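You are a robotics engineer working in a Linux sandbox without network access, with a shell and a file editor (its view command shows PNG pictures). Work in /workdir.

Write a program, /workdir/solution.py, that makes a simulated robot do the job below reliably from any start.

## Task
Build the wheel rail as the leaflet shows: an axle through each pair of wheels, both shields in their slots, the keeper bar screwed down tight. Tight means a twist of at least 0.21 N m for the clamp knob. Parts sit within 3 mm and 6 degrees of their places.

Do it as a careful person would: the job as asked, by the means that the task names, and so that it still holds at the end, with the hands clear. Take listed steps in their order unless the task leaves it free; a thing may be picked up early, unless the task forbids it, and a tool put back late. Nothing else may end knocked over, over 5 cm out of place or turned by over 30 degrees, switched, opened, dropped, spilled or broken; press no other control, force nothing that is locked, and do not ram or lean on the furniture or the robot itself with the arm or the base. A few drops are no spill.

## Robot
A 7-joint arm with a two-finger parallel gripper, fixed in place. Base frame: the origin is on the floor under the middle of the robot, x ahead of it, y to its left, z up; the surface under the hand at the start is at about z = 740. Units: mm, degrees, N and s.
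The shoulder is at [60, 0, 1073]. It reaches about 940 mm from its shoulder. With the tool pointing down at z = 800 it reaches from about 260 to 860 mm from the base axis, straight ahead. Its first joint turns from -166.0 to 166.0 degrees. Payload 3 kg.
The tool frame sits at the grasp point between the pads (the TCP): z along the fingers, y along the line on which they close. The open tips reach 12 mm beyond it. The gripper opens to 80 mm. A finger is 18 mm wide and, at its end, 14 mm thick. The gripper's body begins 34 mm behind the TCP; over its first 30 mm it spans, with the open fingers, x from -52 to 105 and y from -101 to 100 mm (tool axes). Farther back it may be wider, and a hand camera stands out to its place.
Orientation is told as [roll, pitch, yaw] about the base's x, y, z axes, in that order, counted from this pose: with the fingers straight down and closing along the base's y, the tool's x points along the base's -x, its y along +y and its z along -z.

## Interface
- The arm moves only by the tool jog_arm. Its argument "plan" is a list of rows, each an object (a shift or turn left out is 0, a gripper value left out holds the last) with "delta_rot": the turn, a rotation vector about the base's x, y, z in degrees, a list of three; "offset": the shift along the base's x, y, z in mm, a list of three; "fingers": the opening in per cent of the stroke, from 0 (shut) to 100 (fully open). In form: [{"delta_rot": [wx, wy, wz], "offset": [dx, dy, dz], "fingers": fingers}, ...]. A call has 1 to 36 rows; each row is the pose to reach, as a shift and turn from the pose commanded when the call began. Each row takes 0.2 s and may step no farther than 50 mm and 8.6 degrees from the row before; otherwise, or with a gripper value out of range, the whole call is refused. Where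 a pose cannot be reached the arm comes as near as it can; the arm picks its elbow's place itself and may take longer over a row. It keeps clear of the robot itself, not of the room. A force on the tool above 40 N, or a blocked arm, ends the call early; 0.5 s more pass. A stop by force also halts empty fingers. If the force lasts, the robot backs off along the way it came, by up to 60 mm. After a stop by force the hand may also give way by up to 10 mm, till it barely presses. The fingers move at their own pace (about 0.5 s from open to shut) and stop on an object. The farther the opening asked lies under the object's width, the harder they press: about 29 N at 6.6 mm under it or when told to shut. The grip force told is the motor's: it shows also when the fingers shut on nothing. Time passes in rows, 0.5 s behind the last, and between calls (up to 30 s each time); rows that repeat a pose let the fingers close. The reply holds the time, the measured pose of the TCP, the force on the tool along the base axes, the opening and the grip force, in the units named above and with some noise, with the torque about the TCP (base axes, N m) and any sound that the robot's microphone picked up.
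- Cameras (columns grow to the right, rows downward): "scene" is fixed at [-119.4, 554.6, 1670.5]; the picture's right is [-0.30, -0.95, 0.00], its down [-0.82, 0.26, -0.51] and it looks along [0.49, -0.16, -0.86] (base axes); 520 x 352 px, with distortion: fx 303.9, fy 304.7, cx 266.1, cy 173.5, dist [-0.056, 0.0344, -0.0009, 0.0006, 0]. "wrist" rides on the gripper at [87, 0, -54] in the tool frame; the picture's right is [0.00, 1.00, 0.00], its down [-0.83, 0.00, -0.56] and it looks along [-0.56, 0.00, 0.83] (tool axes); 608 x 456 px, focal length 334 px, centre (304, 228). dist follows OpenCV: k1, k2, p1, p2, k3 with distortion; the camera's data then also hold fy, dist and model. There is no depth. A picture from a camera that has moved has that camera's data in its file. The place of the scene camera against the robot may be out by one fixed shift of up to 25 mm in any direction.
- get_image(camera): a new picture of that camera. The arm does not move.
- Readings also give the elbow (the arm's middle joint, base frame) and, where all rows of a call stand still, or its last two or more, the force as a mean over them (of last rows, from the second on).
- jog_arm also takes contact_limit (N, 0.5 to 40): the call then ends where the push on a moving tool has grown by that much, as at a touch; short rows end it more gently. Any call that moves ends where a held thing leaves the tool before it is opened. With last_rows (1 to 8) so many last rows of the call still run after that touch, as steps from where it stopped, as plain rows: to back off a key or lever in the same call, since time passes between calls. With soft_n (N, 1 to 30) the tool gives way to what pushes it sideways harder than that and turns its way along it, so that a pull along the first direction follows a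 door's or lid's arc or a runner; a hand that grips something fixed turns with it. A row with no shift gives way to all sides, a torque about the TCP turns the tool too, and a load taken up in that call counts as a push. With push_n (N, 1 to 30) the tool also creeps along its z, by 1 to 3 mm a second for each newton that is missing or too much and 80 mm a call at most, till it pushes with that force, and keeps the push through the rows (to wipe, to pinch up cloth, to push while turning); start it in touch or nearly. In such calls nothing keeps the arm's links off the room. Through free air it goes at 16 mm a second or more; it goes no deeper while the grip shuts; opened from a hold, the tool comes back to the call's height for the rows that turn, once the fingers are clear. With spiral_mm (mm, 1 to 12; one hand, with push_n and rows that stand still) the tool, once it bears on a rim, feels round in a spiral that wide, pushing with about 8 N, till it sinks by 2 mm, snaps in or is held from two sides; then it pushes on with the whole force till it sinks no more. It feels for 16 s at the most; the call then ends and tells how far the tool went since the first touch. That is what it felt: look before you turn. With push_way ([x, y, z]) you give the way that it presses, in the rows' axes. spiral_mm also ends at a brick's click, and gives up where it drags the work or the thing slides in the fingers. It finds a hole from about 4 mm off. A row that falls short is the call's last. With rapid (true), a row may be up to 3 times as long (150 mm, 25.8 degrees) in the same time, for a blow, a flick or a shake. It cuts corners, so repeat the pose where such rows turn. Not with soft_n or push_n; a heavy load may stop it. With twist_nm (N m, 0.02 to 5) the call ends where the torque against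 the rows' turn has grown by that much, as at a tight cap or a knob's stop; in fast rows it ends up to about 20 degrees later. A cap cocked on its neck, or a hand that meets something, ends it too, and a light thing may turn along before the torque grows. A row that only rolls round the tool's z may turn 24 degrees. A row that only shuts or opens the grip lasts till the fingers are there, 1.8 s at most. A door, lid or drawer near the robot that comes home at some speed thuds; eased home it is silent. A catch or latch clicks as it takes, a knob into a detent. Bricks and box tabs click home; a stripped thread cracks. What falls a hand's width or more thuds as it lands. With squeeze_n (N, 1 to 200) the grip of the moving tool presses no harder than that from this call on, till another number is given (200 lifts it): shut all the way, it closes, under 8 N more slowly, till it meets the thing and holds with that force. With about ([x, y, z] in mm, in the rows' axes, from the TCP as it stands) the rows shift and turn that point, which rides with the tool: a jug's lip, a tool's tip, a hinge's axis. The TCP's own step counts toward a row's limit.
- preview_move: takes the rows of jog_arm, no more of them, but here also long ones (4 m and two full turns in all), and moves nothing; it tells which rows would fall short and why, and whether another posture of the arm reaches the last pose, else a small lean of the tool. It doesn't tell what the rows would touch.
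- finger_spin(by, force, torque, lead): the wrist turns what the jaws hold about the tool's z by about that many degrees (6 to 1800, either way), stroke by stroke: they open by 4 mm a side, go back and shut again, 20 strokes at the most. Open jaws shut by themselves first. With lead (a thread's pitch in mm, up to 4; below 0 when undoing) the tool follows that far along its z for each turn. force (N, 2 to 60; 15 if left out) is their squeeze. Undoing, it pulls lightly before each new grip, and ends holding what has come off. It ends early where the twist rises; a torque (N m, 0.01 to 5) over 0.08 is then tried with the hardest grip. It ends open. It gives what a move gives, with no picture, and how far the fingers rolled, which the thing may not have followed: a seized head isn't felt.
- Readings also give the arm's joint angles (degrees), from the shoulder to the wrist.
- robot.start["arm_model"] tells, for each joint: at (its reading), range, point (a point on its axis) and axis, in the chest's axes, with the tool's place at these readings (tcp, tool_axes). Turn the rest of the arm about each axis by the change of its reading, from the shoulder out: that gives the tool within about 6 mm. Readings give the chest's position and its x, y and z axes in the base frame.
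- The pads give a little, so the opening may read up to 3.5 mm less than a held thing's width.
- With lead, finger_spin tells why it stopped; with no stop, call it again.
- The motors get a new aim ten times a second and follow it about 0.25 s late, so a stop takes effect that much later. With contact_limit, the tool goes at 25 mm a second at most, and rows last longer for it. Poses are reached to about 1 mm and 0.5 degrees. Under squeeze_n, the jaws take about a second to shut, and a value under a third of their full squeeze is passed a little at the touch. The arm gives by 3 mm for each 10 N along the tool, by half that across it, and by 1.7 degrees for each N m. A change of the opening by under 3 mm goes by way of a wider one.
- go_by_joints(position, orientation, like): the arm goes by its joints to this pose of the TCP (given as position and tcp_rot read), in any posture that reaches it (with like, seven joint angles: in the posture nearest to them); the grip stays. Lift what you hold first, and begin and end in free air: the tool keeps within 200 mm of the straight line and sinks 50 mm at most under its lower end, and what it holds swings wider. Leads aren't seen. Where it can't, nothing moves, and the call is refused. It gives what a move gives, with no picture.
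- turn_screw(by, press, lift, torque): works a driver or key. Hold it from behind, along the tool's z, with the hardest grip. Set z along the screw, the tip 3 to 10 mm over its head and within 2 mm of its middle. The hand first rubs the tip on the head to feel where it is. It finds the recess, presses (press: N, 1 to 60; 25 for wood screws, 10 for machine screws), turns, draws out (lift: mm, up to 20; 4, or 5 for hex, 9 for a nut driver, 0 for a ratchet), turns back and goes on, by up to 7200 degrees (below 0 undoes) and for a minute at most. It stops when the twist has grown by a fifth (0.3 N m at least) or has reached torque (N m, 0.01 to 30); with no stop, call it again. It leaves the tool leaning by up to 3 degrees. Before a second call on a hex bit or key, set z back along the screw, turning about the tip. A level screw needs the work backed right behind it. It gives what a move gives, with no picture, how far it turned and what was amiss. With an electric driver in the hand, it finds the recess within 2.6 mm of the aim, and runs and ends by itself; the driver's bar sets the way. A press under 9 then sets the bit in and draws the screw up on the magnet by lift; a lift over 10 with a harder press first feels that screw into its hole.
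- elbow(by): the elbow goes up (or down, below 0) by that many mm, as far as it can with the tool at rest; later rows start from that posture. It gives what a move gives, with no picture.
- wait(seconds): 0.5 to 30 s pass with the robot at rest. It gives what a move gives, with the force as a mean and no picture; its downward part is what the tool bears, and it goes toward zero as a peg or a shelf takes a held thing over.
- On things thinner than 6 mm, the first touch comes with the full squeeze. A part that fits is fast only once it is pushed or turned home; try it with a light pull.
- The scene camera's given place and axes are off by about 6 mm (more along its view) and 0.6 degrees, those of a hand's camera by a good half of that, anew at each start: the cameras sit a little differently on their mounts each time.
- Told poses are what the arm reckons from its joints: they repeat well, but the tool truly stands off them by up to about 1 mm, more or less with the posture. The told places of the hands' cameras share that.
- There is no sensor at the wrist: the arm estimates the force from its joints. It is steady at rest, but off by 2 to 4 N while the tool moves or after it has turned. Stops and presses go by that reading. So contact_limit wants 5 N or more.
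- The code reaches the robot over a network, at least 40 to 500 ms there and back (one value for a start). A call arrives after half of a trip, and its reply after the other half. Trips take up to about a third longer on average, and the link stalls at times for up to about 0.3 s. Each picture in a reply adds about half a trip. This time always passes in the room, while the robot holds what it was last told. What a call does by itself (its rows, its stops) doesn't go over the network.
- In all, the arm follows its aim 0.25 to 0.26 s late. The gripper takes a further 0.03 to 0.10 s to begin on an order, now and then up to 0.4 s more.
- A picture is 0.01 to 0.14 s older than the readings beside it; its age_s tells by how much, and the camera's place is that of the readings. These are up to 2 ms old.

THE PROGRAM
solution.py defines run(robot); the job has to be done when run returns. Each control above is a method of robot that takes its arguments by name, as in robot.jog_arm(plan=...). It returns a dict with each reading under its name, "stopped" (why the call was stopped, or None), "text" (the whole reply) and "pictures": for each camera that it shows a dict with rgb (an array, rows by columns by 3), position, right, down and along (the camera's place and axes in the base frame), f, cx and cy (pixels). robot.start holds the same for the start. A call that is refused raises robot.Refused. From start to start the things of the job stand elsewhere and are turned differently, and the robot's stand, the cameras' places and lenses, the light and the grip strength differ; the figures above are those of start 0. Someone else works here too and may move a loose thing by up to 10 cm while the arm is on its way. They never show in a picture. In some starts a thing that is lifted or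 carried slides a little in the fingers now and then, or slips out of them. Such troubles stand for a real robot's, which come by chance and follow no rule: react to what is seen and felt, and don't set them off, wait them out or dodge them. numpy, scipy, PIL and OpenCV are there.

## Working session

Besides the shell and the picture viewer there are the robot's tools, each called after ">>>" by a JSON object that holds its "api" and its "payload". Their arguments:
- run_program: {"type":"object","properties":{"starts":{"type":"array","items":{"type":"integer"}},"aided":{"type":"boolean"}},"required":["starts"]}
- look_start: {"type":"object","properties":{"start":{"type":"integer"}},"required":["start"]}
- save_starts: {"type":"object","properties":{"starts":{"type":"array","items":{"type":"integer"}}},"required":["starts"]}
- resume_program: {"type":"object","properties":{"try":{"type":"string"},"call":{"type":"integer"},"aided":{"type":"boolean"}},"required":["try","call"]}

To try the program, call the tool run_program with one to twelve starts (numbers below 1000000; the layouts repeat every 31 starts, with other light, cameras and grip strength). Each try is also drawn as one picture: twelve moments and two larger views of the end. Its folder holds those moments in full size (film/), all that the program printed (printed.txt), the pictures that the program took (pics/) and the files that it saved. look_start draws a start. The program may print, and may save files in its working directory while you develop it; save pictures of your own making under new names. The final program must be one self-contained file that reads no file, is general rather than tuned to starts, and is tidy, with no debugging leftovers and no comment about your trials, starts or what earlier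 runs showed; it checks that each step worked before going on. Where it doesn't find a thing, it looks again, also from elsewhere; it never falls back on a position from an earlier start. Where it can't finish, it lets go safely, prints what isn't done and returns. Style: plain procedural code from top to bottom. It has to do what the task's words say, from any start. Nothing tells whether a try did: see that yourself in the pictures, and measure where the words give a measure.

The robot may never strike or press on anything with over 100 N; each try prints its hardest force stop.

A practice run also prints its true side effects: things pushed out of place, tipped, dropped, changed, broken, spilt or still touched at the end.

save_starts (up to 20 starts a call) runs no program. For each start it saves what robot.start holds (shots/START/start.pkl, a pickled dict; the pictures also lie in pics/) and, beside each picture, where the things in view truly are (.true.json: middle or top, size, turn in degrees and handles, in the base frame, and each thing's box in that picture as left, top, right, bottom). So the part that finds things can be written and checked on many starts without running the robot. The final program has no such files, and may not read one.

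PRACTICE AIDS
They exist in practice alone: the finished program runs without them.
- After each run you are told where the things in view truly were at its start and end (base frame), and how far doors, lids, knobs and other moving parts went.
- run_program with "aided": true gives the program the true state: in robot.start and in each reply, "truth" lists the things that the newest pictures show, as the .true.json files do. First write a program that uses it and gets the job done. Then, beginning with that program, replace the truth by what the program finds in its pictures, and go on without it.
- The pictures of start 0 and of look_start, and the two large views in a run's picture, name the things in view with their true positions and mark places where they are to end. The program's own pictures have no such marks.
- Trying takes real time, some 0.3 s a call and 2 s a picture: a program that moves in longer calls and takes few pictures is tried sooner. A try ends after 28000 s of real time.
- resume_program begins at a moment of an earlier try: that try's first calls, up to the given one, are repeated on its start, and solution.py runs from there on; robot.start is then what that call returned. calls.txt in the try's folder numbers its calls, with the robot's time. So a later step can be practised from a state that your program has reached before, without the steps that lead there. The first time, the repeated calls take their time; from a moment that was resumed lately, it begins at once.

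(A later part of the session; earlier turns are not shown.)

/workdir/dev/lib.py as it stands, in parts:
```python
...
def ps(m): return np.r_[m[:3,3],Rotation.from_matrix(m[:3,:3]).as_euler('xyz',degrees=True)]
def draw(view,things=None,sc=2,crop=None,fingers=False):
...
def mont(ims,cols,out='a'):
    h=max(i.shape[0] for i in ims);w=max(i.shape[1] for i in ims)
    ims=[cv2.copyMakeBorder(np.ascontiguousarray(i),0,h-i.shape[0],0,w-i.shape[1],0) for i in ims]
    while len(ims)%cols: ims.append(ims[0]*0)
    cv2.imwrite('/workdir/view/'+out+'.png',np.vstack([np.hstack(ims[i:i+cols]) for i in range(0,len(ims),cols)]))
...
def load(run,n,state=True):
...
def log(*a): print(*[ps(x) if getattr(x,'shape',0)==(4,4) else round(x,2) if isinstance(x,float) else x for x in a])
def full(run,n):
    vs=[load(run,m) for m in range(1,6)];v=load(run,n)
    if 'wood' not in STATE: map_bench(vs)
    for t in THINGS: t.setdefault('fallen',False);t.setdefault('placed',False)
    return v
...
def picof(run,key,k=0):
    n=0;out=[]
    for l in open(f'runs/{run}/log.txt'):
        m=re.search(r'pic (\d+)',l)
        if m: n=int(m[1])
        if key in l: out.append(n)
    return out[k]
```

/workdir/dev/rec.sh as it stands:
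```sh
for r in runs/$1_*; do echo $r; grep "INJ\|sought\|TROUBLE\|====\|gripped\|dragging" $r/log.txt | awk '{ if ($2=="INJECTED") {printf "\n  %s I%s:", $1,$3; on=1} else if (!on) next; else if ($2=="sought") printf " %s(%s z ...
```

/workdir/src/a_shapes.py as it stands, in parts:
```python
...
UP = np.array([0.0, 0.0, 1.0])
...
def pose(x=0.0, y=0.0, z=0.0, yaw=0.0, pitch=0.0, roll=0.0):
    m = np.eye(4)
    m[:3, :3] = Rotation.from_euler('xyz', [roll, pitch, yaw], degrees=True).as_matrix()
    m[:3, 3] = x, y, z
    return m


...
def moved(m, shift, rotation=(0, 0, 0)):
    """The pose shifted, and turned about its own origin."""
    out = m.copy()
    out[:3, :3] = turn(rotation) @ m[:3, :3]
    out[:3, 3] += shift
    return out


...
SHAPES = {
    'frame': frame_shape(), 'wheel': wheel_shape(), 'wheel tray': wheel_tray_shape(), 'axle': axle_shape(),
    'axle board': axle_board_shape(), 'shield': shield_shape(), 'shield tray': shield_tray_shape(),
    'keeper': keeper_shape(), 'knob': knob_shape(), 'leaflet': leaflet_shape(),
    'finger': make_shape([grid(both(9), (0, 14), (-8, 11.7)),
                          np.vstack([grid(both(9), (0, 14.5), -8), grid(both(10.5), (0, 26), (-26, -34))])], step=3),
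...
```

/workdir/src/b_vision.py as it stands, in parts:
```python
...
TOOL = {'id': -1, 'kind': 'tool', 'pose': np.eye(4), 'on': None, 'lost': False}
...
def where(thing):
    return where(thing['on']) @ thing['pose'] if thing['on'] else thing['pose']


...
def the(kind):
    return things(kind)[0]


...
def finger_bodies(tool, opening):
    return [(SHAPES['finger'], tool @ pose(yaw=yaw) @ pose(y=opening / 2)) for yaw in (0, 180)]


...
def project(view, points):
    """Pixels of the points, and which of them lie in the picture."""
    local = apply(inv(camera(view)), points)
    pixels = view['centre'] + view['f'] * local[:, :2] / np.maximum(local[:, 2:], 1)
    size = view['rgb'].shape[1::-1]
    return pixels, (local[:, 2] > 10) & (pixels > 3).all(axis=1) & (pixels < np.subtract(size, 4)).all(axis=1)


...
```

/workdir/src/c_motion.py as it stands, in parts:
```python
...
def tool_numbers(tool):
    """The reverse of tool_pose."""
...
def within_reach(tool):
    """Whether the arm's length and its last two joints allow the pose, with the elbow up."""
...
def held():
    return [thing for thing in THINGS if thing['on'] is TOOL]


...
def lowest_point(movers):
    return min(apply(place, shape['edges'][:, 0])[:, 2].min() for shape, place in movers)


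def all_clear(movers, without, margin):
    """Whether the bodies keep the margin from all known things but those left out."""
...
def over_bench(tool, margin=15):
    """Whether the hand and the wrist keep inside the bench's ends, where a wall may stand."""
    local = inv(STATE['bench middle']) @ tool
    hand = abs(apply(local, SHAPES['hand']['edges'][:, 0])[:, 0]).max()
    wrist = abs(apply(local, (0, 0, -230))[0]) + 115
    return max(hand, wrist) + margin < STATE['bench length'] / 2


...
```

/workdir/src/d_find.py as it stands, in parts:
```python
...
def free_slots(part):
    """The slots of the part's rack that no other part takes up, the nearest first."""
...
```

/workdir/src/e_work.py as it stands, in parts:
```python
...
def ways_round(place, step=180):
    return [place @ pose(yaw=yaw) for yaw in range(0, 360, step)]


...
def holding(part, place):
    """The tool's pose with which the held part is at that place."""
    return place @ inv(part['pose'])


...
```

>>> {"api": "run_program", "payload": {"starts": [1,7,15,3,9,20]}}

```text
start 1: the program ran to its end; ended at 1301 s after 660 calls; force stops 1, the hardest at 40 N; side effects: none; picture: runs/034_start1/film.png
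truly, at the start (base frame, mm): wheel rail frame middle [451.0, 481.0, 764.0], turned -44.0 degrees; rail wheel middle [16.0, 562.0, 779.0], turned -33.0 degrees; rail wheel middle [89.0, 514.0, 779.0], turned -33.0 degrees; rail wheel middle [49.0, 614.0, 779.0], turned -33.0 degrees; rail wheel middle [123.0, 566.0, 779.0], turned -33.0 degrees; rail wheel middle [83.0, 666.0, 779.0], turned -33.0 degrees; rail wheel middle [157.0, 618.0, 779.0], turned -33.0 degrees; rail wheel middle [117.0, 718.0, 779.0], turned -33.0 degrees; rail wheel middle [191.0, 670.0, 779.0], turned -33.0 degrees; steel axle middle [699.0, 290.0, 766.0], turned -49.0 degrees; steel axle middle [728.0, 257.0, 766.0], turned -49.0 degrees; steel axle middle [756.0, 224.0, 766.0], turned -49.0 degrees; steel axle middle [785.0, 190.0, 766.0], turned -49.0 degrees; side shield middle [274.0, 285.0, 768.0], turned -46.0 degrees; side shield middle [305.0, 314.0, 768.0], turned -46.0 degrees; keeper bar middle [336.0, 344.0, 764.0], turned -46.0 degrees
truly, at the end (base frame, mm): 
Trouble: the wheel has slipped out of the fingers.
Trouble: the wheel has slipped out of the fingers.
Trouble: the axle has slipped out of the fingers.
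Trouble: the axle has slipped out of the fingers.
Trouble: the fingers did not get the axle.
Trouble: the axle board is not where it should be.
Trouble: the shield has slipped out of the fingers.
Trouble: the fingers did not get the shield.
Trouble: the shield has slipped out of the fingers.
Trouble: the keeper has slipped out of the fingers.
Trouble: the knob has slipped out of the fingers.

start 7: the program ran to its end; ended at 1451 s after 676 calls; force stops 0; side effects: none; picture: runs/034_start7/film.png
truly, at the start (base frame, mm): wheel rail frame middle [396.0, 495.0, 764.0], turned -45.0 degrees; rail wheel middle [-13.0, 678.0, 779.0], turned -45.0 degrees; rail wheel middle [49.0, 617.0, 779.0], turned -45.0 degrees; rail wheel middle [31.0, 723.0, 779.0], turned -45.0 degrees; rail wheel middle [93.0, 661.0, 779.0], turned -45.0 degrees; rail wheel middle [74.0, 767.0, 779.0], turned -45.0 degrees; rail wheel middle [137.0, 705.0, 779.0], turned -45.0 degrees; rail wheel middle [118.0, 811.0, 779.0], turned -45.0 degrees; rail wheel middle [180.0, 749.0, 779.0], turned -45.0 degrees; steel axle middle [694.0, 325.0, 766.0], turned -71.0 degrees; steel axle middle [708.0, 283.0, 766.0], turned -71.0 degrees; steel axle middle [722.0, 242.0, 766.0], turned -71.0 degrees; steel axle middle [736.0, 200.0, 766.0], turned -71.0 degrees; side shield middle [217.0, 358.0, 768.0], turned -52.0 degrees; side shield middle [250.0, 384.0, 768.0], turned -52.0 degrees; keeper bar middle [284.0, 411.0, 764.0], turned -52.0 degrees
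truly, at the end (base frame, mm): wheel rail frame middle [396.0, 495.0, 764.0], turned -45.0 degrees; rail wheel middle [387.0, 532.0, 783.0], turned -45.0 degrees; rail wheel middle [342.0, 577.0, 783.0], turned -45.0 degrees; rail wheel middle [433.0, 486.0, 783.0], turned -45.0 degrees; rail wheel middle [314.0, 549.0, 783.0], turned -45.0 degrees; rail wheel middle [479.0, 442.0, 783.0], turned 135.0 degrees; rail wheel middle [360.0, 505.0, 783.0], turned -45.0 degrees; rail wheel middle [451.0, 414.0, 783.0], turned -45.0 degrees; rail wheel middle [405.0, 458.0, 783.0], turned -45.0 degrees; side shield middle [433.0, 531.0, 775.0], turned -45.0 degrees; side shield middle [360.0, 460.0, 775.0], turned -45.0 degrees; keeper bar middle [183.0, 338.0, 759.0], turned -53.0 degrees; clamp knob middle [518.0, 69.0, 751.0], turned 5.0 degrees; clamp knob middle [652.0, 152.0, 759.0], turned -174.0 degrees; shield board middle [251.0, 384.0, 750.0], turned -52.0 degrees; wheel board middle [83.0, 715.0, 750.0], turned -45.0 degrees
Trouble: the wheel has slipped out of the fingers.
Trouble: the wheel has slipped out of the fingers.
Trouble: the axle has slipped out of the fingers.
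Trouble: the axle has slipped out of the fingers.
Trouble: the shield has slipped out of the fingers.
Trouble: the fingers met something on the way to the shield.
Trouble: the fingers met something on the way to the shield.
Trouble: the shield is nowhere to be seen.
Trouble: the shield has slipped out of the fingers.
Trouble: the keeper has slipped out of the fingers.
Trouble: the keeper is not where it should be.
Trouble: the hand cannot get at the keeper.
Trouble: the hand cannot get at the keeper.
FAILED 14

start 15: the program ran to its end; ended at 1566 s after 715 calls; force stops 1, the hardest at 40 N; side effects: none; picture: runs/034_start15/film.png
truly, at the start (base frame, mm): wheel rail frame middle [525.0, 563.0, 764.0], turned -34.0 degrees; rail wheel middle [112.0, 698.0, 779.0], turned -55.0 degrees; rail wheel middle [163.0, 627.0, 779.0], turned -55.0 degrees; rail wheel middle [163.0, 734.0, 779.0], turned -55.0 degrees; rail wheel middle [214.0, 663.0, 779.0], turned -55.0 degrees; rail wheel middle [213.0, 770.0, 779.0], turned -55.0 degrees; rail wheel middle [264.0, 699.0, 779.0], turned -55.0 degrees; rail wheel middle [264.0, 806.0, 779.0], turned -55.0 degrees; rail wheel middle [315.0, 735.0, 779.0], turned -55.0 degrees; steel axle middle [718.0, 314.0, 766.0], turned -39.0 degrees; steel axle middle [752.0, 286.0, 766.0], turned -39.0 degrees; steel axle middle [786.0, 258.0, 766.0], turned -39.0 degrees; steel axle middle [820.0, 230.0, 766.0], turned -39.0 degrees; side shield middle [338.0, 361.0, 768.0], turned -44.0 degrees; side shield middle [367.0, 391.0, 768.0], turned -44.0 degrees; keeper bar middle [398.0, 423.0, 764.0], turned -44.0 degrees
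truly, at the end (base frame, mm): wheel rail frame middle [525.0, 563.0, 764.0], turned -34.0 degrees; rail wheel middle [509.0, 597.0, 783.0], turned -34.0 degrees; rail wheel middle [457.0, 635.0, 783.0], turned -34.0 degrees; rail wheel middle [562.0, 561.0, 783.0], turned -34.0 degrees; rail wheel middle [435.0, 602.0, 783.0], turned -34.0 degrees; rail wheel middle [615.0, 526.0, 783.0], turned -34.0 degrees; rail wheel middle [487.0, 565.0, 783.0], turned -34.0 degrees; rail wheel middle [593.0, 493.0, 783.0], turned -34.0 degrees; rail wheel middle [540.0, 528.0, 783.0], turned -34.0 degrees; steel axle middle [446.0, 618.0, 784.0], turned -34.0 degrees; steel axle middle [497.0, 581.0, 784.0], turned -34.0 degrees; steel axle middle [604.0, 509.0, 784.0], turned 146.0 degrees; steel axle middle [551.0, 545.0, 784.0], turned 146.0 degrees; side shield middle [496.0, 522.0, 775.0], turned -34.0 degrees; side shield middle [553.0, 605.0, 775.0], turned 146.0 degrees; keeper bar middle [524.0, 563.0, 787.0], turned -34.0 degrees
Trouble: a move fell short (stopped in row 3: the force on the tool passed its limit at 40 N (the readings are from after the stop); the commanded pose is now the measured one).
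Trouble: the wheel has slipped out of the fingers.
Trouble: the axle has slipped out of the fingers.
Trouble: the fingers did not get the axle.
Trouble: the axle board is not where it should be.
Trouble: the hand cannot get at the axle.
Trouble: the fingers did not get the axle's tail.
Trouble: the axle has slipped out of the fingers.
Trouble: the shield has slipped out of the fingers.
Trouble: the shield has slipped out of the fingers.
Trouble: the keeper has slipped out of the fingers.
Trouble: the fingers did not get the knob.
Trouble: the knob has slipped out of the fingers.

start 3: the program ran to its end; ended at 760 s after 409 calls; force stops 2, the hardest at 40 N; side effects: none; picture: runs/034_start3/film.png
truly, at the start (base frame, mm): wheel rail frame middle [380.0, 471.0, 764.0], turned 153.0 degrees; rail wheel middle [33.0, 762.0, 779.0], turned -75.0 degrees; rail wheel middle [55.0, 677.0, 779.0], turned -75.0 degrees; rail wheel middle [93.0, 778.0, 779.0], turned -75.0 degrees; rail wheel middle [115.0, 693.0, 779.0], turned -75.0 degrees; rail wheel middle [153.0, 794.0, 779.0], turned -75.0 degrees; rail wheel middle [175.0, 709.0, 779.0], turned -75.0 degrees; rail wheel middle [213.0, 809.0, 779.0], turned -75.0 degrees; rail wheel middle [235.0, 724.0, 779.0], turned -75.0 degrees; steel axle middle [547.0, 238.0, 766.0], turned -45.0 degrees; steel axle middle [578.0, 207.0, 766.0], turned -45.0 degrees; steel axle middle [609.0, 176.0, 766.0], turned -45.0 degrees; steel axle middle [640.0, 145.0, 766.0], turned -45.0 degrees; side shield middle [217.0, 254.0, 768.0], turned -46.0 degrees; side shield middle [247.0, 284.0, 768.0], turned -46.0 degrees; keeper bar middle [279.0, 314.0, 764.0], turned -46.0 degrees
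truly, at the end (base frame, mm): wheel rail frame middle [380.0, 471.0, 764.0], turned 153.0 degrees; rail wheel middle [418.0, 473.0, 783.0], turned -27.0 degrees; rail wheel middle [304.0, 533.0, 783.0], turned -27.0 degrees; rail wheel middle [401.0, 438.0, 783.0], turned -27.0 degrees; rail wheel middle [286.0, 498.0, 783.0], turned 153.0 degrees; rail wheel middle [473.0, 445.0, 783.0], turned 153.0 degrees; rail wheel middle [361.0, 504.0, 783.0], turned -27.0 degrees; rail wheel middle [455.0, 409.0, 783.0], turned -27.0 degrees; rail wheel middle [343.0, 468.0, 783.0], turned -27.0 degrees; steel axle middle [295.0, 516.0, 784.0], turned -27.0 degrees; steel axle middle [352.0, 486.0, 784.0], turned -27.0 degrees; steel axle middle [577.0, 218.0, 752.0], turned -148.0 degrees; steel axle middle [524.0, 258.0, 766.0], turned -43.0 degrees; side shield middle [215.0, 261.0, 768.0], turned -45.0 degrees; side shield middle [245.0, 291.0, 768.0], turned -45.0 degrees; keeper bar middle [276.0, 322.0, 764.0], turned -45.0 degrees
Trouble: the wheel has slipped out of the fingers.
Trouble: the wheel has slipped out of the fingers.
Trouble: the axle has slipped out of the fingers.
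Trouble: the fingers did not get the axle.
Trouble: the axle board is not where it should be.
Trouble: a move fell short (stopped in row 2: the force on the tool passed its limit at 40 N (the readings are from after the stop); the commanded pose is now the measured one).
Trouble: the axle board is not where it should be.
Trouble: the axle has slid in the fingers.
Trouble: the fingers met something on the way to the axle.
Trouble: the axle board is not where it should be.
Trouble: the fingers met something on the way to the axle.
Trouble: a move fell short (stopped in row 1: the force on the tool passed its limit at 40 N (the readings are from after the stop); the commanded pose is now the measured one).
FAILED 10

start 9: the program ran to its end; ended at 875 s after 444 calls; force stops 0; side effects: none; picture: runs/034_start9/film.png
truly, at the start (base frame, mm): wheel rail frame middle [692.0, -15.0, 764.0], turned -92.0 degrees; rail wheel middle [522.0, 326.0, 779.0], turned -84.0 degrees; rail wheel middle [531.0, 239.0, 779.0], turned -84.0 degrees; rail wheel middle [584.0, 332.0, 779.0], turned -84.0 degrees; rail wheel middle [593.0, 245.0, 779.0], turned -84.0 degrees; rail wheel middle [646.0, 339.0, 779.0], turned -84.0 degrees; rail wheel middle [655.0, 251.0, 779.0], turned -84.0 degrees; rail wheel middle [708.0, 345.0, 779.0], turned -84.0 degrees; rail wheel middle [716.0, 257.0, 779.0], turned -84.0 degrees; steel axle middle [725.0, -294.0, 766.0], turned -93.0 degrees; steel axle middle [724.0, -338.0, 766.0], turned -93.0 degrees; steel axle middle [722.0, -382.0, 766.0], turned -93.0 degrees; steel axle middle [720.0, -426.0, 766.0], turned -93.0 degrees; side shield middle [480.0, -33.0, 768.0], turned -93.0 degrees; side shield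 middle [522.0, -35.0, 768.0], turned -93.0 degrees; keeper bar middle [566.0, -38.0, 764.0], turned -93.0 degrees
truly, at the end (base frame, mm): wheel rail frame middle [692.0, -15.0, 764.0], turned -92.0 degrees; rail wheel middle [675.0, 82.0, 783.0], turned -92.0 degrees; rail wheel middle [715.0, 80.0, 783.0], turned -92.0 degrees; rail wheel middle [673.0, 18.0, 783.0], turned -92.0 degrees; rail wheel middle [712.0, 16.0, 783.0], turned -92.0 degrees; rail wheel middle [670.0, -46.0, 783.0], turned -92.0 degrees; rail wheel middle [710.0, -48.0, 783.0], turned -92.0 degrees; rail wheel middle [669.0, -112.0, 783.0], turned -92.0 degrees; rail wheel middle [708.0, -113.0, 783.0], turned 88.0 degrees; steel axle middle [696.0, 81.0, 784.0], turned -92.0 degrees; steel axle middle [694.0, 17.0, 784.0], turned -92.0 degrees; steel axle middle [691.0, -47.0, 784.0], turned 88.0 degrees; steel axle middle [702.0, -446.0, 752.0], turned -19.0 degrees; side shield middle [480.0, -33.0, 768.0], turned -93.0 degrees; side shield middle [522.0, -35.0, 768.0], turned -93.0 degrees; keeper bar middle [566.0, -38.0, 764.0], turned -93.0 degrees
Trouble: the wheel has slipped out of the fingers.
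Trouble: the axle has slipped out of the fingers.
Trouble: the fingers did not get the axle.
Trouble: the axle board is not where it should be.
Trouble: the fingers did not get the axle.
Trouble: the axle board is not where it should be.
Trouble: the axle has slipped out of the fingers.
Trouble: there is no place to set the axle down.
Trouble: there is no place to set the axle down.
Trouble: there is no place to set the axle down.
Trouble: there is no place to set the axle down.
Trouble: there is no place to set the axle down.
Trouble: there is no place to set the axle down.
Trouble: there is no place to set the axle down.
Trouble: there is no place to set the axle down.
Trouble: there is no place to set the axle down.
Trouble: there is no place to set the axle down.
Trouble: there is no place to set the axle down.
FAILED 11

start 20: the program ran to its end; ended at 885 s after 450 calls; force stops 0; side effects: rail axle on the floor; picture: runs/034_start20/film.png
truly, at the start (base frame, mm): wheel rail frame middle [485.0, 493.0, 764.0], turned -50.0 degrees; rail wheel middle [156.0, 702.0, 779.0], turned -38.0 degrees; rail wheel middle [225.0, 648.0, 779.0], turned -38.0 degrees; rail wheel middle [194.0, 751.0, 779.0], turned -38.0 degrees; rail wheel middle [263.0, 697.0, 779.0], turned -38.0 degrees; rail wheel middle [232.0, 800.0, 779.0], turned -38.0 degrees; rail wheel middle [301.0, 745.0, 779.0], turned -38.0 degrees; rail wheel middle [271.0, 848.0, 779.0], turned -38.0 degrees; rail wheel middle [340.0, 794.0, 779.0], turned -38.0 degrees; steel axle middle [708.0, 330.0, 766.0], turned -51.0 degrees; steel axle middle [736.0, 296.0, 766.0], turned -51.0 degrees; steel axle middle [764.0, 262.0, 766.0], turned -51.0 degrees; steel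 axle middle [792.0, 228.0, 766.0], turned -51.0 degrees; side shield middle [290.0, 322.0, 768.0], turned -45.0 degrees; side shield middle [319.0, 352.0, 768.0], turned -45.0 degrees; keeper bar middle [332.0, 413.0, 764.0], turned 131.0 degrees
truly, at the end (base frame, mm): wheel rail frame middle [485.0, 493.0, 764.0], turned -50.0 degrees; rail wheel middle [408.0, 554.0, 783.0], turned -50.0 degrees; rail wheel middle [438.0, 579.0, 783.0], turned -50.0 degrees; rail wheel middle [450.0, 505.0, 783.0], turned -50.0 degrees; rail wheel middle [480.0, 530.0, 783.0], turned -50.0 degrees; rail wheel middle [491.0, 456.0, 783.0], turned -50.0 degrees; rail wheel middle [521.0, 481.0, 783.0], turned -50.0 degrees; rail wheel middle [532.0, 407.0, 783.0], turned -50.0 degrees; rail wheel middle [561.0, 432.0, 783.0], turned 130.0 degrees; steel axle middle [423.0, 566.0, 784.0], turned -50.0 degrees; steel axle middle [464.0, 517.0, 784.0], turned -50.0 degrees; steel axle middle [505.0, 468.0, 784.0], turned 130.0 degrees; side shield middle [290.0, 322.0, 768.0], turned -45.0 degrees; side shield middle [319.0, 352.0, 768.0], turned -45.0 degrees; keeper bar middle [332.0, 413.0, 764.0], turned 131.0 degrees; clamp knob middle [549.0, 146.0, 751.0], turned -114.0 degrees
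Trouble: the wheel has slipped out of the fingers.
Trouble: the axle has slipped out of the fingers.
Trouble: the axle has slipped out of the fingers.
Trouble: the axle is nowhere to be seen.
Trouble: the axle is nowhere to be seen.
FAILED 11
```

```bash
cd /workdir && sh dev/rec.sh 034 380
```

```text
runs/034_start1

  170 I2: wheel(T z751.1 r-85.9 p0.00) g55.10F wheel(T z748.6 r88.4 p0.00) g55.40F !wheel-has-slipped-out wheel(T z748.2 r-88.6 p0.00) g55.40F wheel(T z769.0 r-0.24 p-0.00) g19.70T DONE
  496 I4: axle(T z765.6 r0.00 p1.63) g6.80F g6.80T DONE
  591 I4: axle(T z756.6 r0.00 p-1.33) DRAG axle(T z752.4 r0.00 p0.08) DRAG axle(T z762.9 r-0.00 p4.78) g15.30F !fingers-did-not-get !axle-board-is-not axle(T z749.7 r0.00 p-6.14) g6.50F g6.80T DONE
  876 I2: shield(T z767.1 r23.8 p0.08) g19.40F !fingers-did-not-get shield(T z760.8 r55.5 p-0.15) g3.10T DONE
  994 I6: shield(T z742.3 r-89.9 p0.04) DRAG shield(T z742.1 r-89.6 p0.02) g44.90F shield(T z769.0 r89.0 p0.13) g3.10T DONE
  1157 I4: keeper(T z740.7 r-0.17 p0.32) g15.60T DONE
  1224 I4: knob(T z740.2 r0.78 p-1.39) g24.80T DONE

runs/034_start15

  180 I5: wheel(T z749.6 r-88.1 p0.00) g55.10F wheel(T z750.6 r-88.2 p0.00) g55.00F wheel(T z768.9 r-0.45 p0.00) g19.70T DONE
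  436 I3: axle(T z766.4 r0.00 p0.53) DRAG axle(T z767.2 r0.00 p10.4) g10.60F !fingers-did-not-get !axle-board-is-not axle(T z751.8 r-0.00 p0.00) !hand-cannot-get-at g6.90T !fingers-did-not-get axle(T z752.6 r0.00 p-10.5) g6.60F g7.00T DONE
  917 I3: axle(T z748.7 r0.00 p-7.66) g6.90F g7.00T DONE
  1018 I4: shield(T z742.9 r-84.8 p0.14) DRAG shield(T z741.3 r89.8 p-0.02) g45.10F shield(T z768.9 r89.6 p0.02) g2.90T DONE
  1187 I3: shield(T z763.5 r87.6 p-0.22) DRAG shield(T z758.8 r-81.0 p0.45) g45.10F shield(T z769.6 r89.0 p0.05) g3.40T DONE
  1364 I6: keeper(T z790.5 r0.34 p-0.10) g15.90T DONE
  1484 I3: knob(T z740.4 r-0.62 p0.62) g24.80T DONE

runs/034_start20

  173 I3: wheel(T z764.3 r-74.2 p0.00) g55.10F wheel(T z768.0 r-0.42 p-0.00) g19.80T DONE
  405 I3: axle(T z766.6 r0.00 p3.04) g6.80F g6.80T DONE
  500 I2: !axle-is-nowhere-to !axle-is-nowhere-to FAILED

runs/034_start3

  207 I3: wheel(T z757.7 r70.4 p0.00) g54.90F g19.60T DONE
  394 I3: axle(T z765.0 r0.00 p-0.27) g18.50F !fingers-did-not-get !axle-board-is-not axle(T z762.2 r0.00 p-16.3) !move-fell-short-(stopped !axle-board-is-not g7.00T !axle-has-slid-in !fingers-met-something-on axle(T z753.3 r0.00 p0.55) DRAG !axle-board-is-not axle(F z765.4 r0.00 p-0.00) !fingers-met-something-on axle(F z765.4 r0.00 p0.00) !move-fell-short-(stopped axle(T z750.

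runs/034_start7

  218 I2: wheel(T z768.5 r88.7 p0.00) g55.30F wheel(T z767.9 r0.18 p0.00) g19.70T DONE
  495 I2: axle(F z765.4 r0.00 p0.00) g6.80T DONE
  562 I4: axle(T z740.9 r-0.00 p0.27) g6.50F g6.90T DONE
  654 I3: shield(T z759.2 r30.6 p-0.39) !fingers-met-something-on shield(T z760.5 r-34.6 p0.03) !fingers-met-something-on !shield-is-nowhere-to g3.30T DONE
  1134 I5: shield(T z768.1 r-56.7 p2.79) g44.90F shield(T z767.7 r89.6 p0.10) g2.80T DONE
  1285 I4: keeper(T z752.3 r-90.6 p-0.30) g16.70F keeper(T z769.8 r-89.2 p0.19) g22.30F !keeper-is-not-where keeper(T z778.3 r-179.8 p0.01) !hand-cannot-get-at keeper(T z779.2 r-179.6 p0.22) !hand-cannot-get-at FAILED

runs/034_start9

  174 I6: wheel(T z749.2 r-88.2 p0.00) g55.10F wheel(T z749.9 r-88.7 p0.00) g55.10F wheel(T z768.1 r0.02 p0.00) g19.60T DONE
  477 I4: axle(T z764.3 r0.00 p-18.2) g12.20F !fingers-did-not-get !axle-board-is-not axle(T z763.3 r-0.00 p-16.6) g10.40F !fingers-did-not-get !axle-board-is-not axle(T z750.5 r-0.00 p0.34) DRAG axle(T z751.1 r0.00 p-0.62) DRAG axle(T z750.2 r0.00 p-12.0) g6.70F g6.70T DONE
  795 I3: axle(T z751.8 r0.00 p11.1) g6.70F !is-no-place-to !is-no-place-to !is-no-place-to !is-no-place-to !is-no-place-to !is-no-place-to !is-no-place-to !is-no-place-to !is-no-place-to !is-no-place-to !is-no-place-to FAILED
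```

```bash
cd /workdir && grep -m1 -B14 "fell short" runs/034_start15/log.txt | cut -c1-175;  grep -m1 -B14 "get the knob" runs/034_start15/log.txt | cut -c1-150
```

```text
154     . 6 {'contact_limit': 9} [315.2 734.0 799.5] [-0.22 -0.24 -0.28] [0.20 -0.10 -0.11] [-0.5, 1.4, -0.2] 0.03 33.80 0.00 [60, 65, 18, 58, -19, 59, -47] 
156     . 2 {'squeeze_n': 200} [315.5 734.1 799.7] [0.08 -0.14 -0.08] [0.28 -0.05 -0.11] [-0.7, 1.9, 0.4] 0.03 19.80 29.40 [60, 65, 18, 58, -19, 59, -47] 
156 gripped wheel 19.80 [-0.07 -0.32 -0.28] [777.4 70.8 799.8 54.8 0.00 0.00] True
157     . 4  [315.3 734.2 819.8] [-0.15 0.00 0.04] [0.11 -0.09 -0.08] [-1.3, 1.1, -2.6] 0.12 19.80 29.00 [59, 63, 18, 59, -19, 60, -47] 
161     . 13  [541.3 527.5 882.4] [0.57 -0.43 0.40] [-0.16 0.13 -0.09] [-1.4, 2.0, -0.2] 0.04 19.80 29.10 [31, 43, 20, 85, -17, 54, -88] 
161   pic 26
161     . fits [0.81 0.75 0.70 0.48 0.34]
161 held wheel 0.81 [0.59 -0.37 -1.48] [-0.00 0.00 -0.06]
161 measure frame 0.81 1.00 [-0.11 0.18 0.00 0.00 -0.00 0.03]
163     . 3  [539.7 528.4 839.3] [-0.37 0.23 -0.21] [-0.16 0.14 -0.06] [0.2, 0.6, 0.7] 0.17 19.80 29.00 [32, 47, 19, 85, -18, 50, -87] 
163 entry [-0.42 0.01 -35.8 -0.21 -0.02 0.06]
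166     . 13 {'contact_limit': 7} [540.4 528.7 804.0] [0.33 0.53 1.49] [-0.16 0.14 -0.06] [-0.9, 1.4, 2.2] -0.07 19.80 29.30 [32, 51, 18, 84, -19, 48, -87] 
166 lowered 0 0.49
167     . 3  [540.1 527.7 804.2] [0.03 -0.47 0.20] [-0.08 0.08 -0.06] [-1.3, -0.1, -1.5] -0.23 31.70 0.10 [32, 50, 18, 84, -19, 47, -87] ['stops so far: 1, the hardest at 40 N
167 TROUBLE a move fell short (stopped in row 3: the force on the tool passed its limit at 40 N (the readings are from after the stop); the commanded pose is now the measured 
1421 ==== DONE 14 keeper
1425     . 12  [571.5 201.8 899.6] [-0.08 -0.38 0.07] [0.17 0.07 0.10] [1.0, 3.4, -0.5] -0.09 80.00 0.00 [30, 27, -9, 103, 4, 74, -3] ['stops so far: 
1425   pic 180
1425     . fits [0.78 0.37 0.40]
1425 measure knob 0.78 1.00 [-1.04 0.28 -0.00 0.00 0.00 1.59]
1428     . 9  [524.8 185.4 881.8] [-0.02 0.05 -0.20] [-0.14 -0.02 -0.09] [0.5, 2.7, 1.2] -0.08 39.00 0.10 [27, 10, -5, 137, 1, 32, -32] ['stops so far
1428   pic 181
1428     . fits [0.88 0.68 0.69]
1428 measure knob 0.88 1.00 [0.18 -0.20 -2.50 0.04 0.05 -0.82]
1430     . 5  [524.4 185.1 782.5] [-0.10 -0.21 -0.97] [0.20 0.02 0.12] [-0.2, 1.4, -1.9] -0.15 39.00 0.10 [25, 24, -3, 135, 4, 19, -34] ['stops so far
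1432     . 6 {'contact_limit': 9} [525.0 185.5 761.9] [0.48 0.18 0.43] [0.28 -0.04 0.12] [-0.5, 0.8, 1.7] 0.04 39.00 0.10 [25, 28, -2, 135, 4, 16, -34
1433     . 2 {'squeeze_n': 200} [524.9 185.4 761.6] [0.38 0.08 0.13] [0.28 -0.04 0.12] [-0.8, 0.7, 1.7] -0.01 0.00 23.20 [25, 28, -2, 135, 4, 16, -34]
1433 gripped knob 0.00 [0.43 0.27 0.43] [500.1 21.7 761.5 31.0 -0.00 -0.06] True
1434     . 2  [524.9 185.4 761.6] [0.26 0.06 0.09] [0.20 -0.03 0.09] [-0.9, 0.9, 1.8] 0.09 39.00 0.00 [25, 28, -2, 135, 4, 16, -34] ['stops so far: 1,
1434 TROUBLE the fingers did not get the knob [524.9 185.4 761.6 179.9 0.30 -127.1] 39.00
```

```bash
cd /workdir && python - <<'E'
import glob,re,collections
C=collections.Counter()
for f in sorted(glob.glob('runs/0[23]*/log.txt')):
    L=open(f).read().split('\n');kind=None
    for i,l in enumerate(L[:-1]):
        m=re.search(r'gripped (\w+) ([\d.]+)',l)
        if m: kind,w=m[1],float(m[2])
        if 'lowered' in l and '. 3  [' in L[i+1] and kind=='wheel' and w<30:
            o=float(re.search(r'\] -?[\d.]+ ([\d.]+) [\d.]+ \[',L[i+1])[1]);C[round(o-w)]+=1
            if o-w>6 and o-w<9.5 or o-w>10.6: print(f,L[i+1][:120])
print(C)
E
cat > /tmp/v.py <<'E'
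exec(open('dev/lib.py').read())
ims=[]
for r,key,k in (('034_start1','sought axle',1),('034_start1','sought axle',3),('034_start15','sought axle',0),('034_start15','sought axle',1),('034_start3','sought axle',0),('034_start9','sought axle',0)):
    n=picof(r,key,k)
    load(r,n+1);P=[l for l in open(f'runs/{r}/log.txt') if key in l][k];q=list(map(float,re.search(r'\[(.*)\]',P)[1].split()))
    for m in (n-2,n-1,n):
        v=load(r,m);t={'kind':'axle','pose':pose(*q[:3],q[5],q[4],q[3]),'on':None}
        c=np.array([608,456])-project(v,np.array([q[:3]]))[0][0].astype(int)
        x0,y0=np.clip(c[0]-75,0,608-150),np.clip(c[1]-75,0,456-150)
        ims.append(draw(v,[t],1.7,(x0,y0,x0+150,y0+150)))
mont(ims,6)
E
python /tmp/v.py
```

```text
runs/034_start15/log.txt 167     . 3  [540.1 527.7 804.2] [0.03 -0.47 0.20] [-0.08 0.08 -0.06] [-1.3, -0.1, -1.5] -0.23 31.70 0.10 [32, 50, 18, 8
Counter({5: 428, 4: 2, 12: 1})
```

View /workdir/view/a.png

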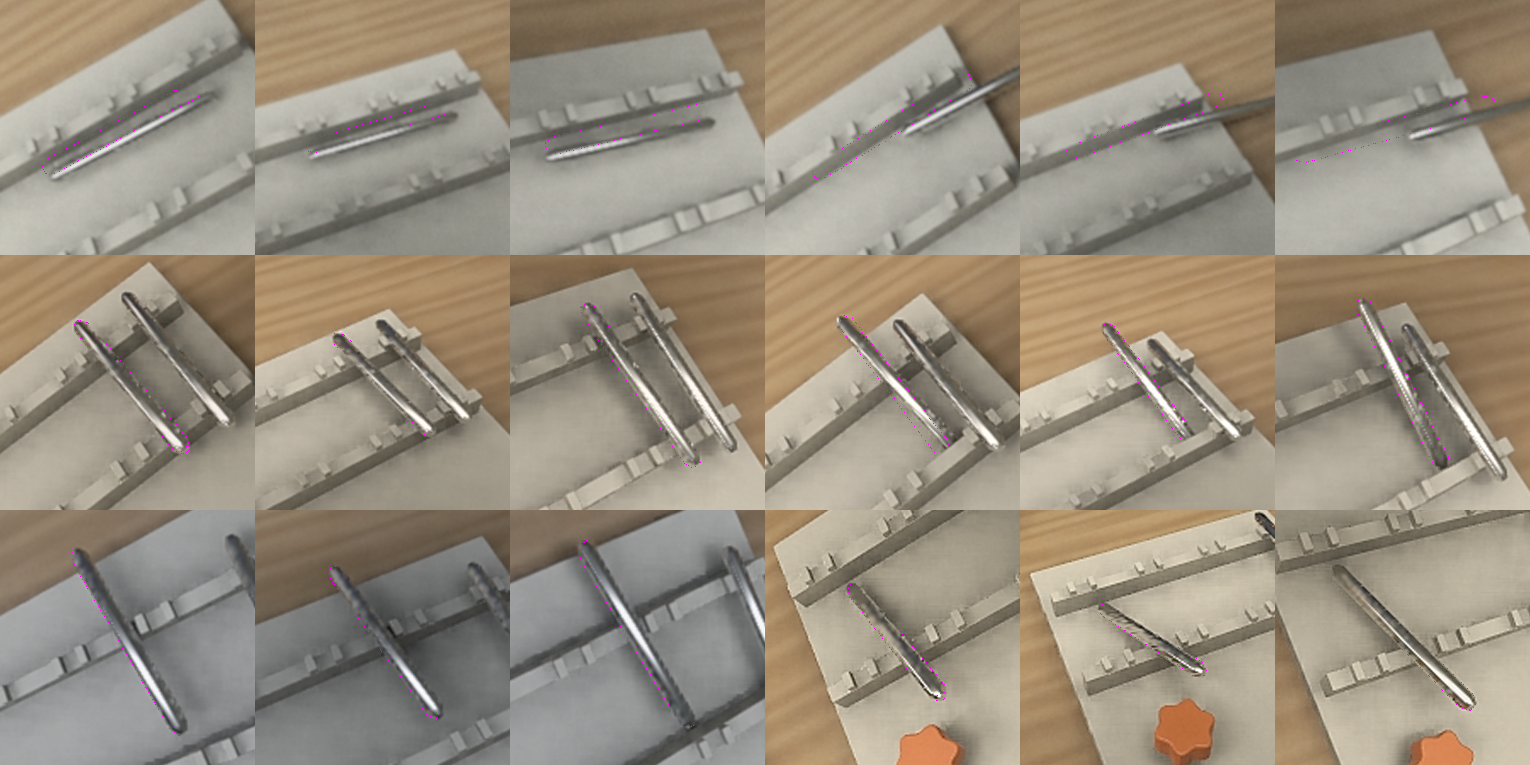

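```bash
cd /workdir && grep -B1 -A12 "gripped keeper 22" runs/034_start7/log.txt | grep -v "    \. [0-9]" | cut -c1-130; grep "keeper" runs/034_start7/log.txt | grep -v fallen | tail -9 | cut -c1-130; cat > /tmp/v.py <<'E'
exec(open('dev/lib.py').read())
r='034_start9';n=picof(r,'no place to set')+1
v=full(r,n); part=held()[0]
print(ps(part['pose']),ps(where(part)),tool_numbers(TOOL['pose']))
rack=the('axle board')
for slot in free_slots(part)[:2]:
    for p in ways_round(where(rack)@slot):
        t=moved(holding(part,p),UP*4); hand=finger_bodies(t,12)+[(SHAPES['hand'],t)]
        print(tool_numbers(t),within_reach(t),over_bench(t),lowest_point(hand),all_clear(hand,[part],.3))
ims=[draw(v,[part],.7)]
r='034_start7';n=picof(r,'keeper is not where')
ims+=[draw(load(r,m),[],.7) for m in (n-1,n)]
r='034_start20';n=picof(r,'axle has slipped',1)
ims+=[draw(load(r,m),[],.7) for m in (n+1,n+2,n+3)]
mont(ims,3)
E
python /tmp/v.py
```

```text
1393 gripped keeper 22.30 [0.17 -0.05 -0.39] [703.5 22.0 775.2 -3.70 -36.9 2.55] False
1400   pic 199
1400     . fits [0.71 0.21 0.10 0.15 0.34]
1400 held keeper 0.71 [-0.00 -0.37 1.41] [-0.01 -5.45 0.05]
1400 measure shield tray 0.87 1.00 [0.36 1.42 -0.00 -0.00 -0.00 0.05]
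1402 entry [0.52 4.56 -6.07 0.01 -0.23 -0.04]
1404 lowered 0 2.91
1393 gripped keeper 22.30 [0.17 -0.05 -0.39] [703.5 22.0 775.2 -3.70 -36.9 2.55] False
1400 held keeper 0.71 [-0.00 -0.37 1.41] [-0.01 -5.45 0.05]
1410 measure keeper 0.34 0.00 [3.35 -5.68 0.82 1.27 -0.42 0.03]
1410 TROUBLE the keeper is not where it should be [265.1 390.0 902.2 -179.7 -26.0 -141.3] 79.60
1418 sought keeper True [183.2 336.8 778.3 -179.8 0.01 127.3]
1418 TROUBLE the hand cannot get at the keeper [172.1 402.6 920.0 -159.2 -14.1 -119.2] 79.60
1438 sought keeper True [183.9 335.8 779.2 -179.6 0.22 -52.7]
1438 TROUBLE the hand cannot get at the keeper [134.8 378.3 919.7 -159.5 -14.1 -115.4] 79.60
1438 ==== FAILED 14 keeper
[ -15.95    0.1     0.85  180.      9.97 -179.99] [ 702.6  -445.88  769.12   -0.31  -10.97   71.04] [786.72 -35.87 769.7  106.87   1.04   0.  ]
[737.49 -23.46 773.95   3.08  -0.53   9.96] True True 760.8649565871661 False
[768.56 -23.32 773.95 182.94   0.51  -9.96] True True 760.8649577344612 False
[741.15 -26.86 773.95   6.48  -1.12   9.91] True True 760.8649589597858 False
[772.05 -26.58 773.95 186.2    1.07  -9.92] True True 760.8649601070808 False
```

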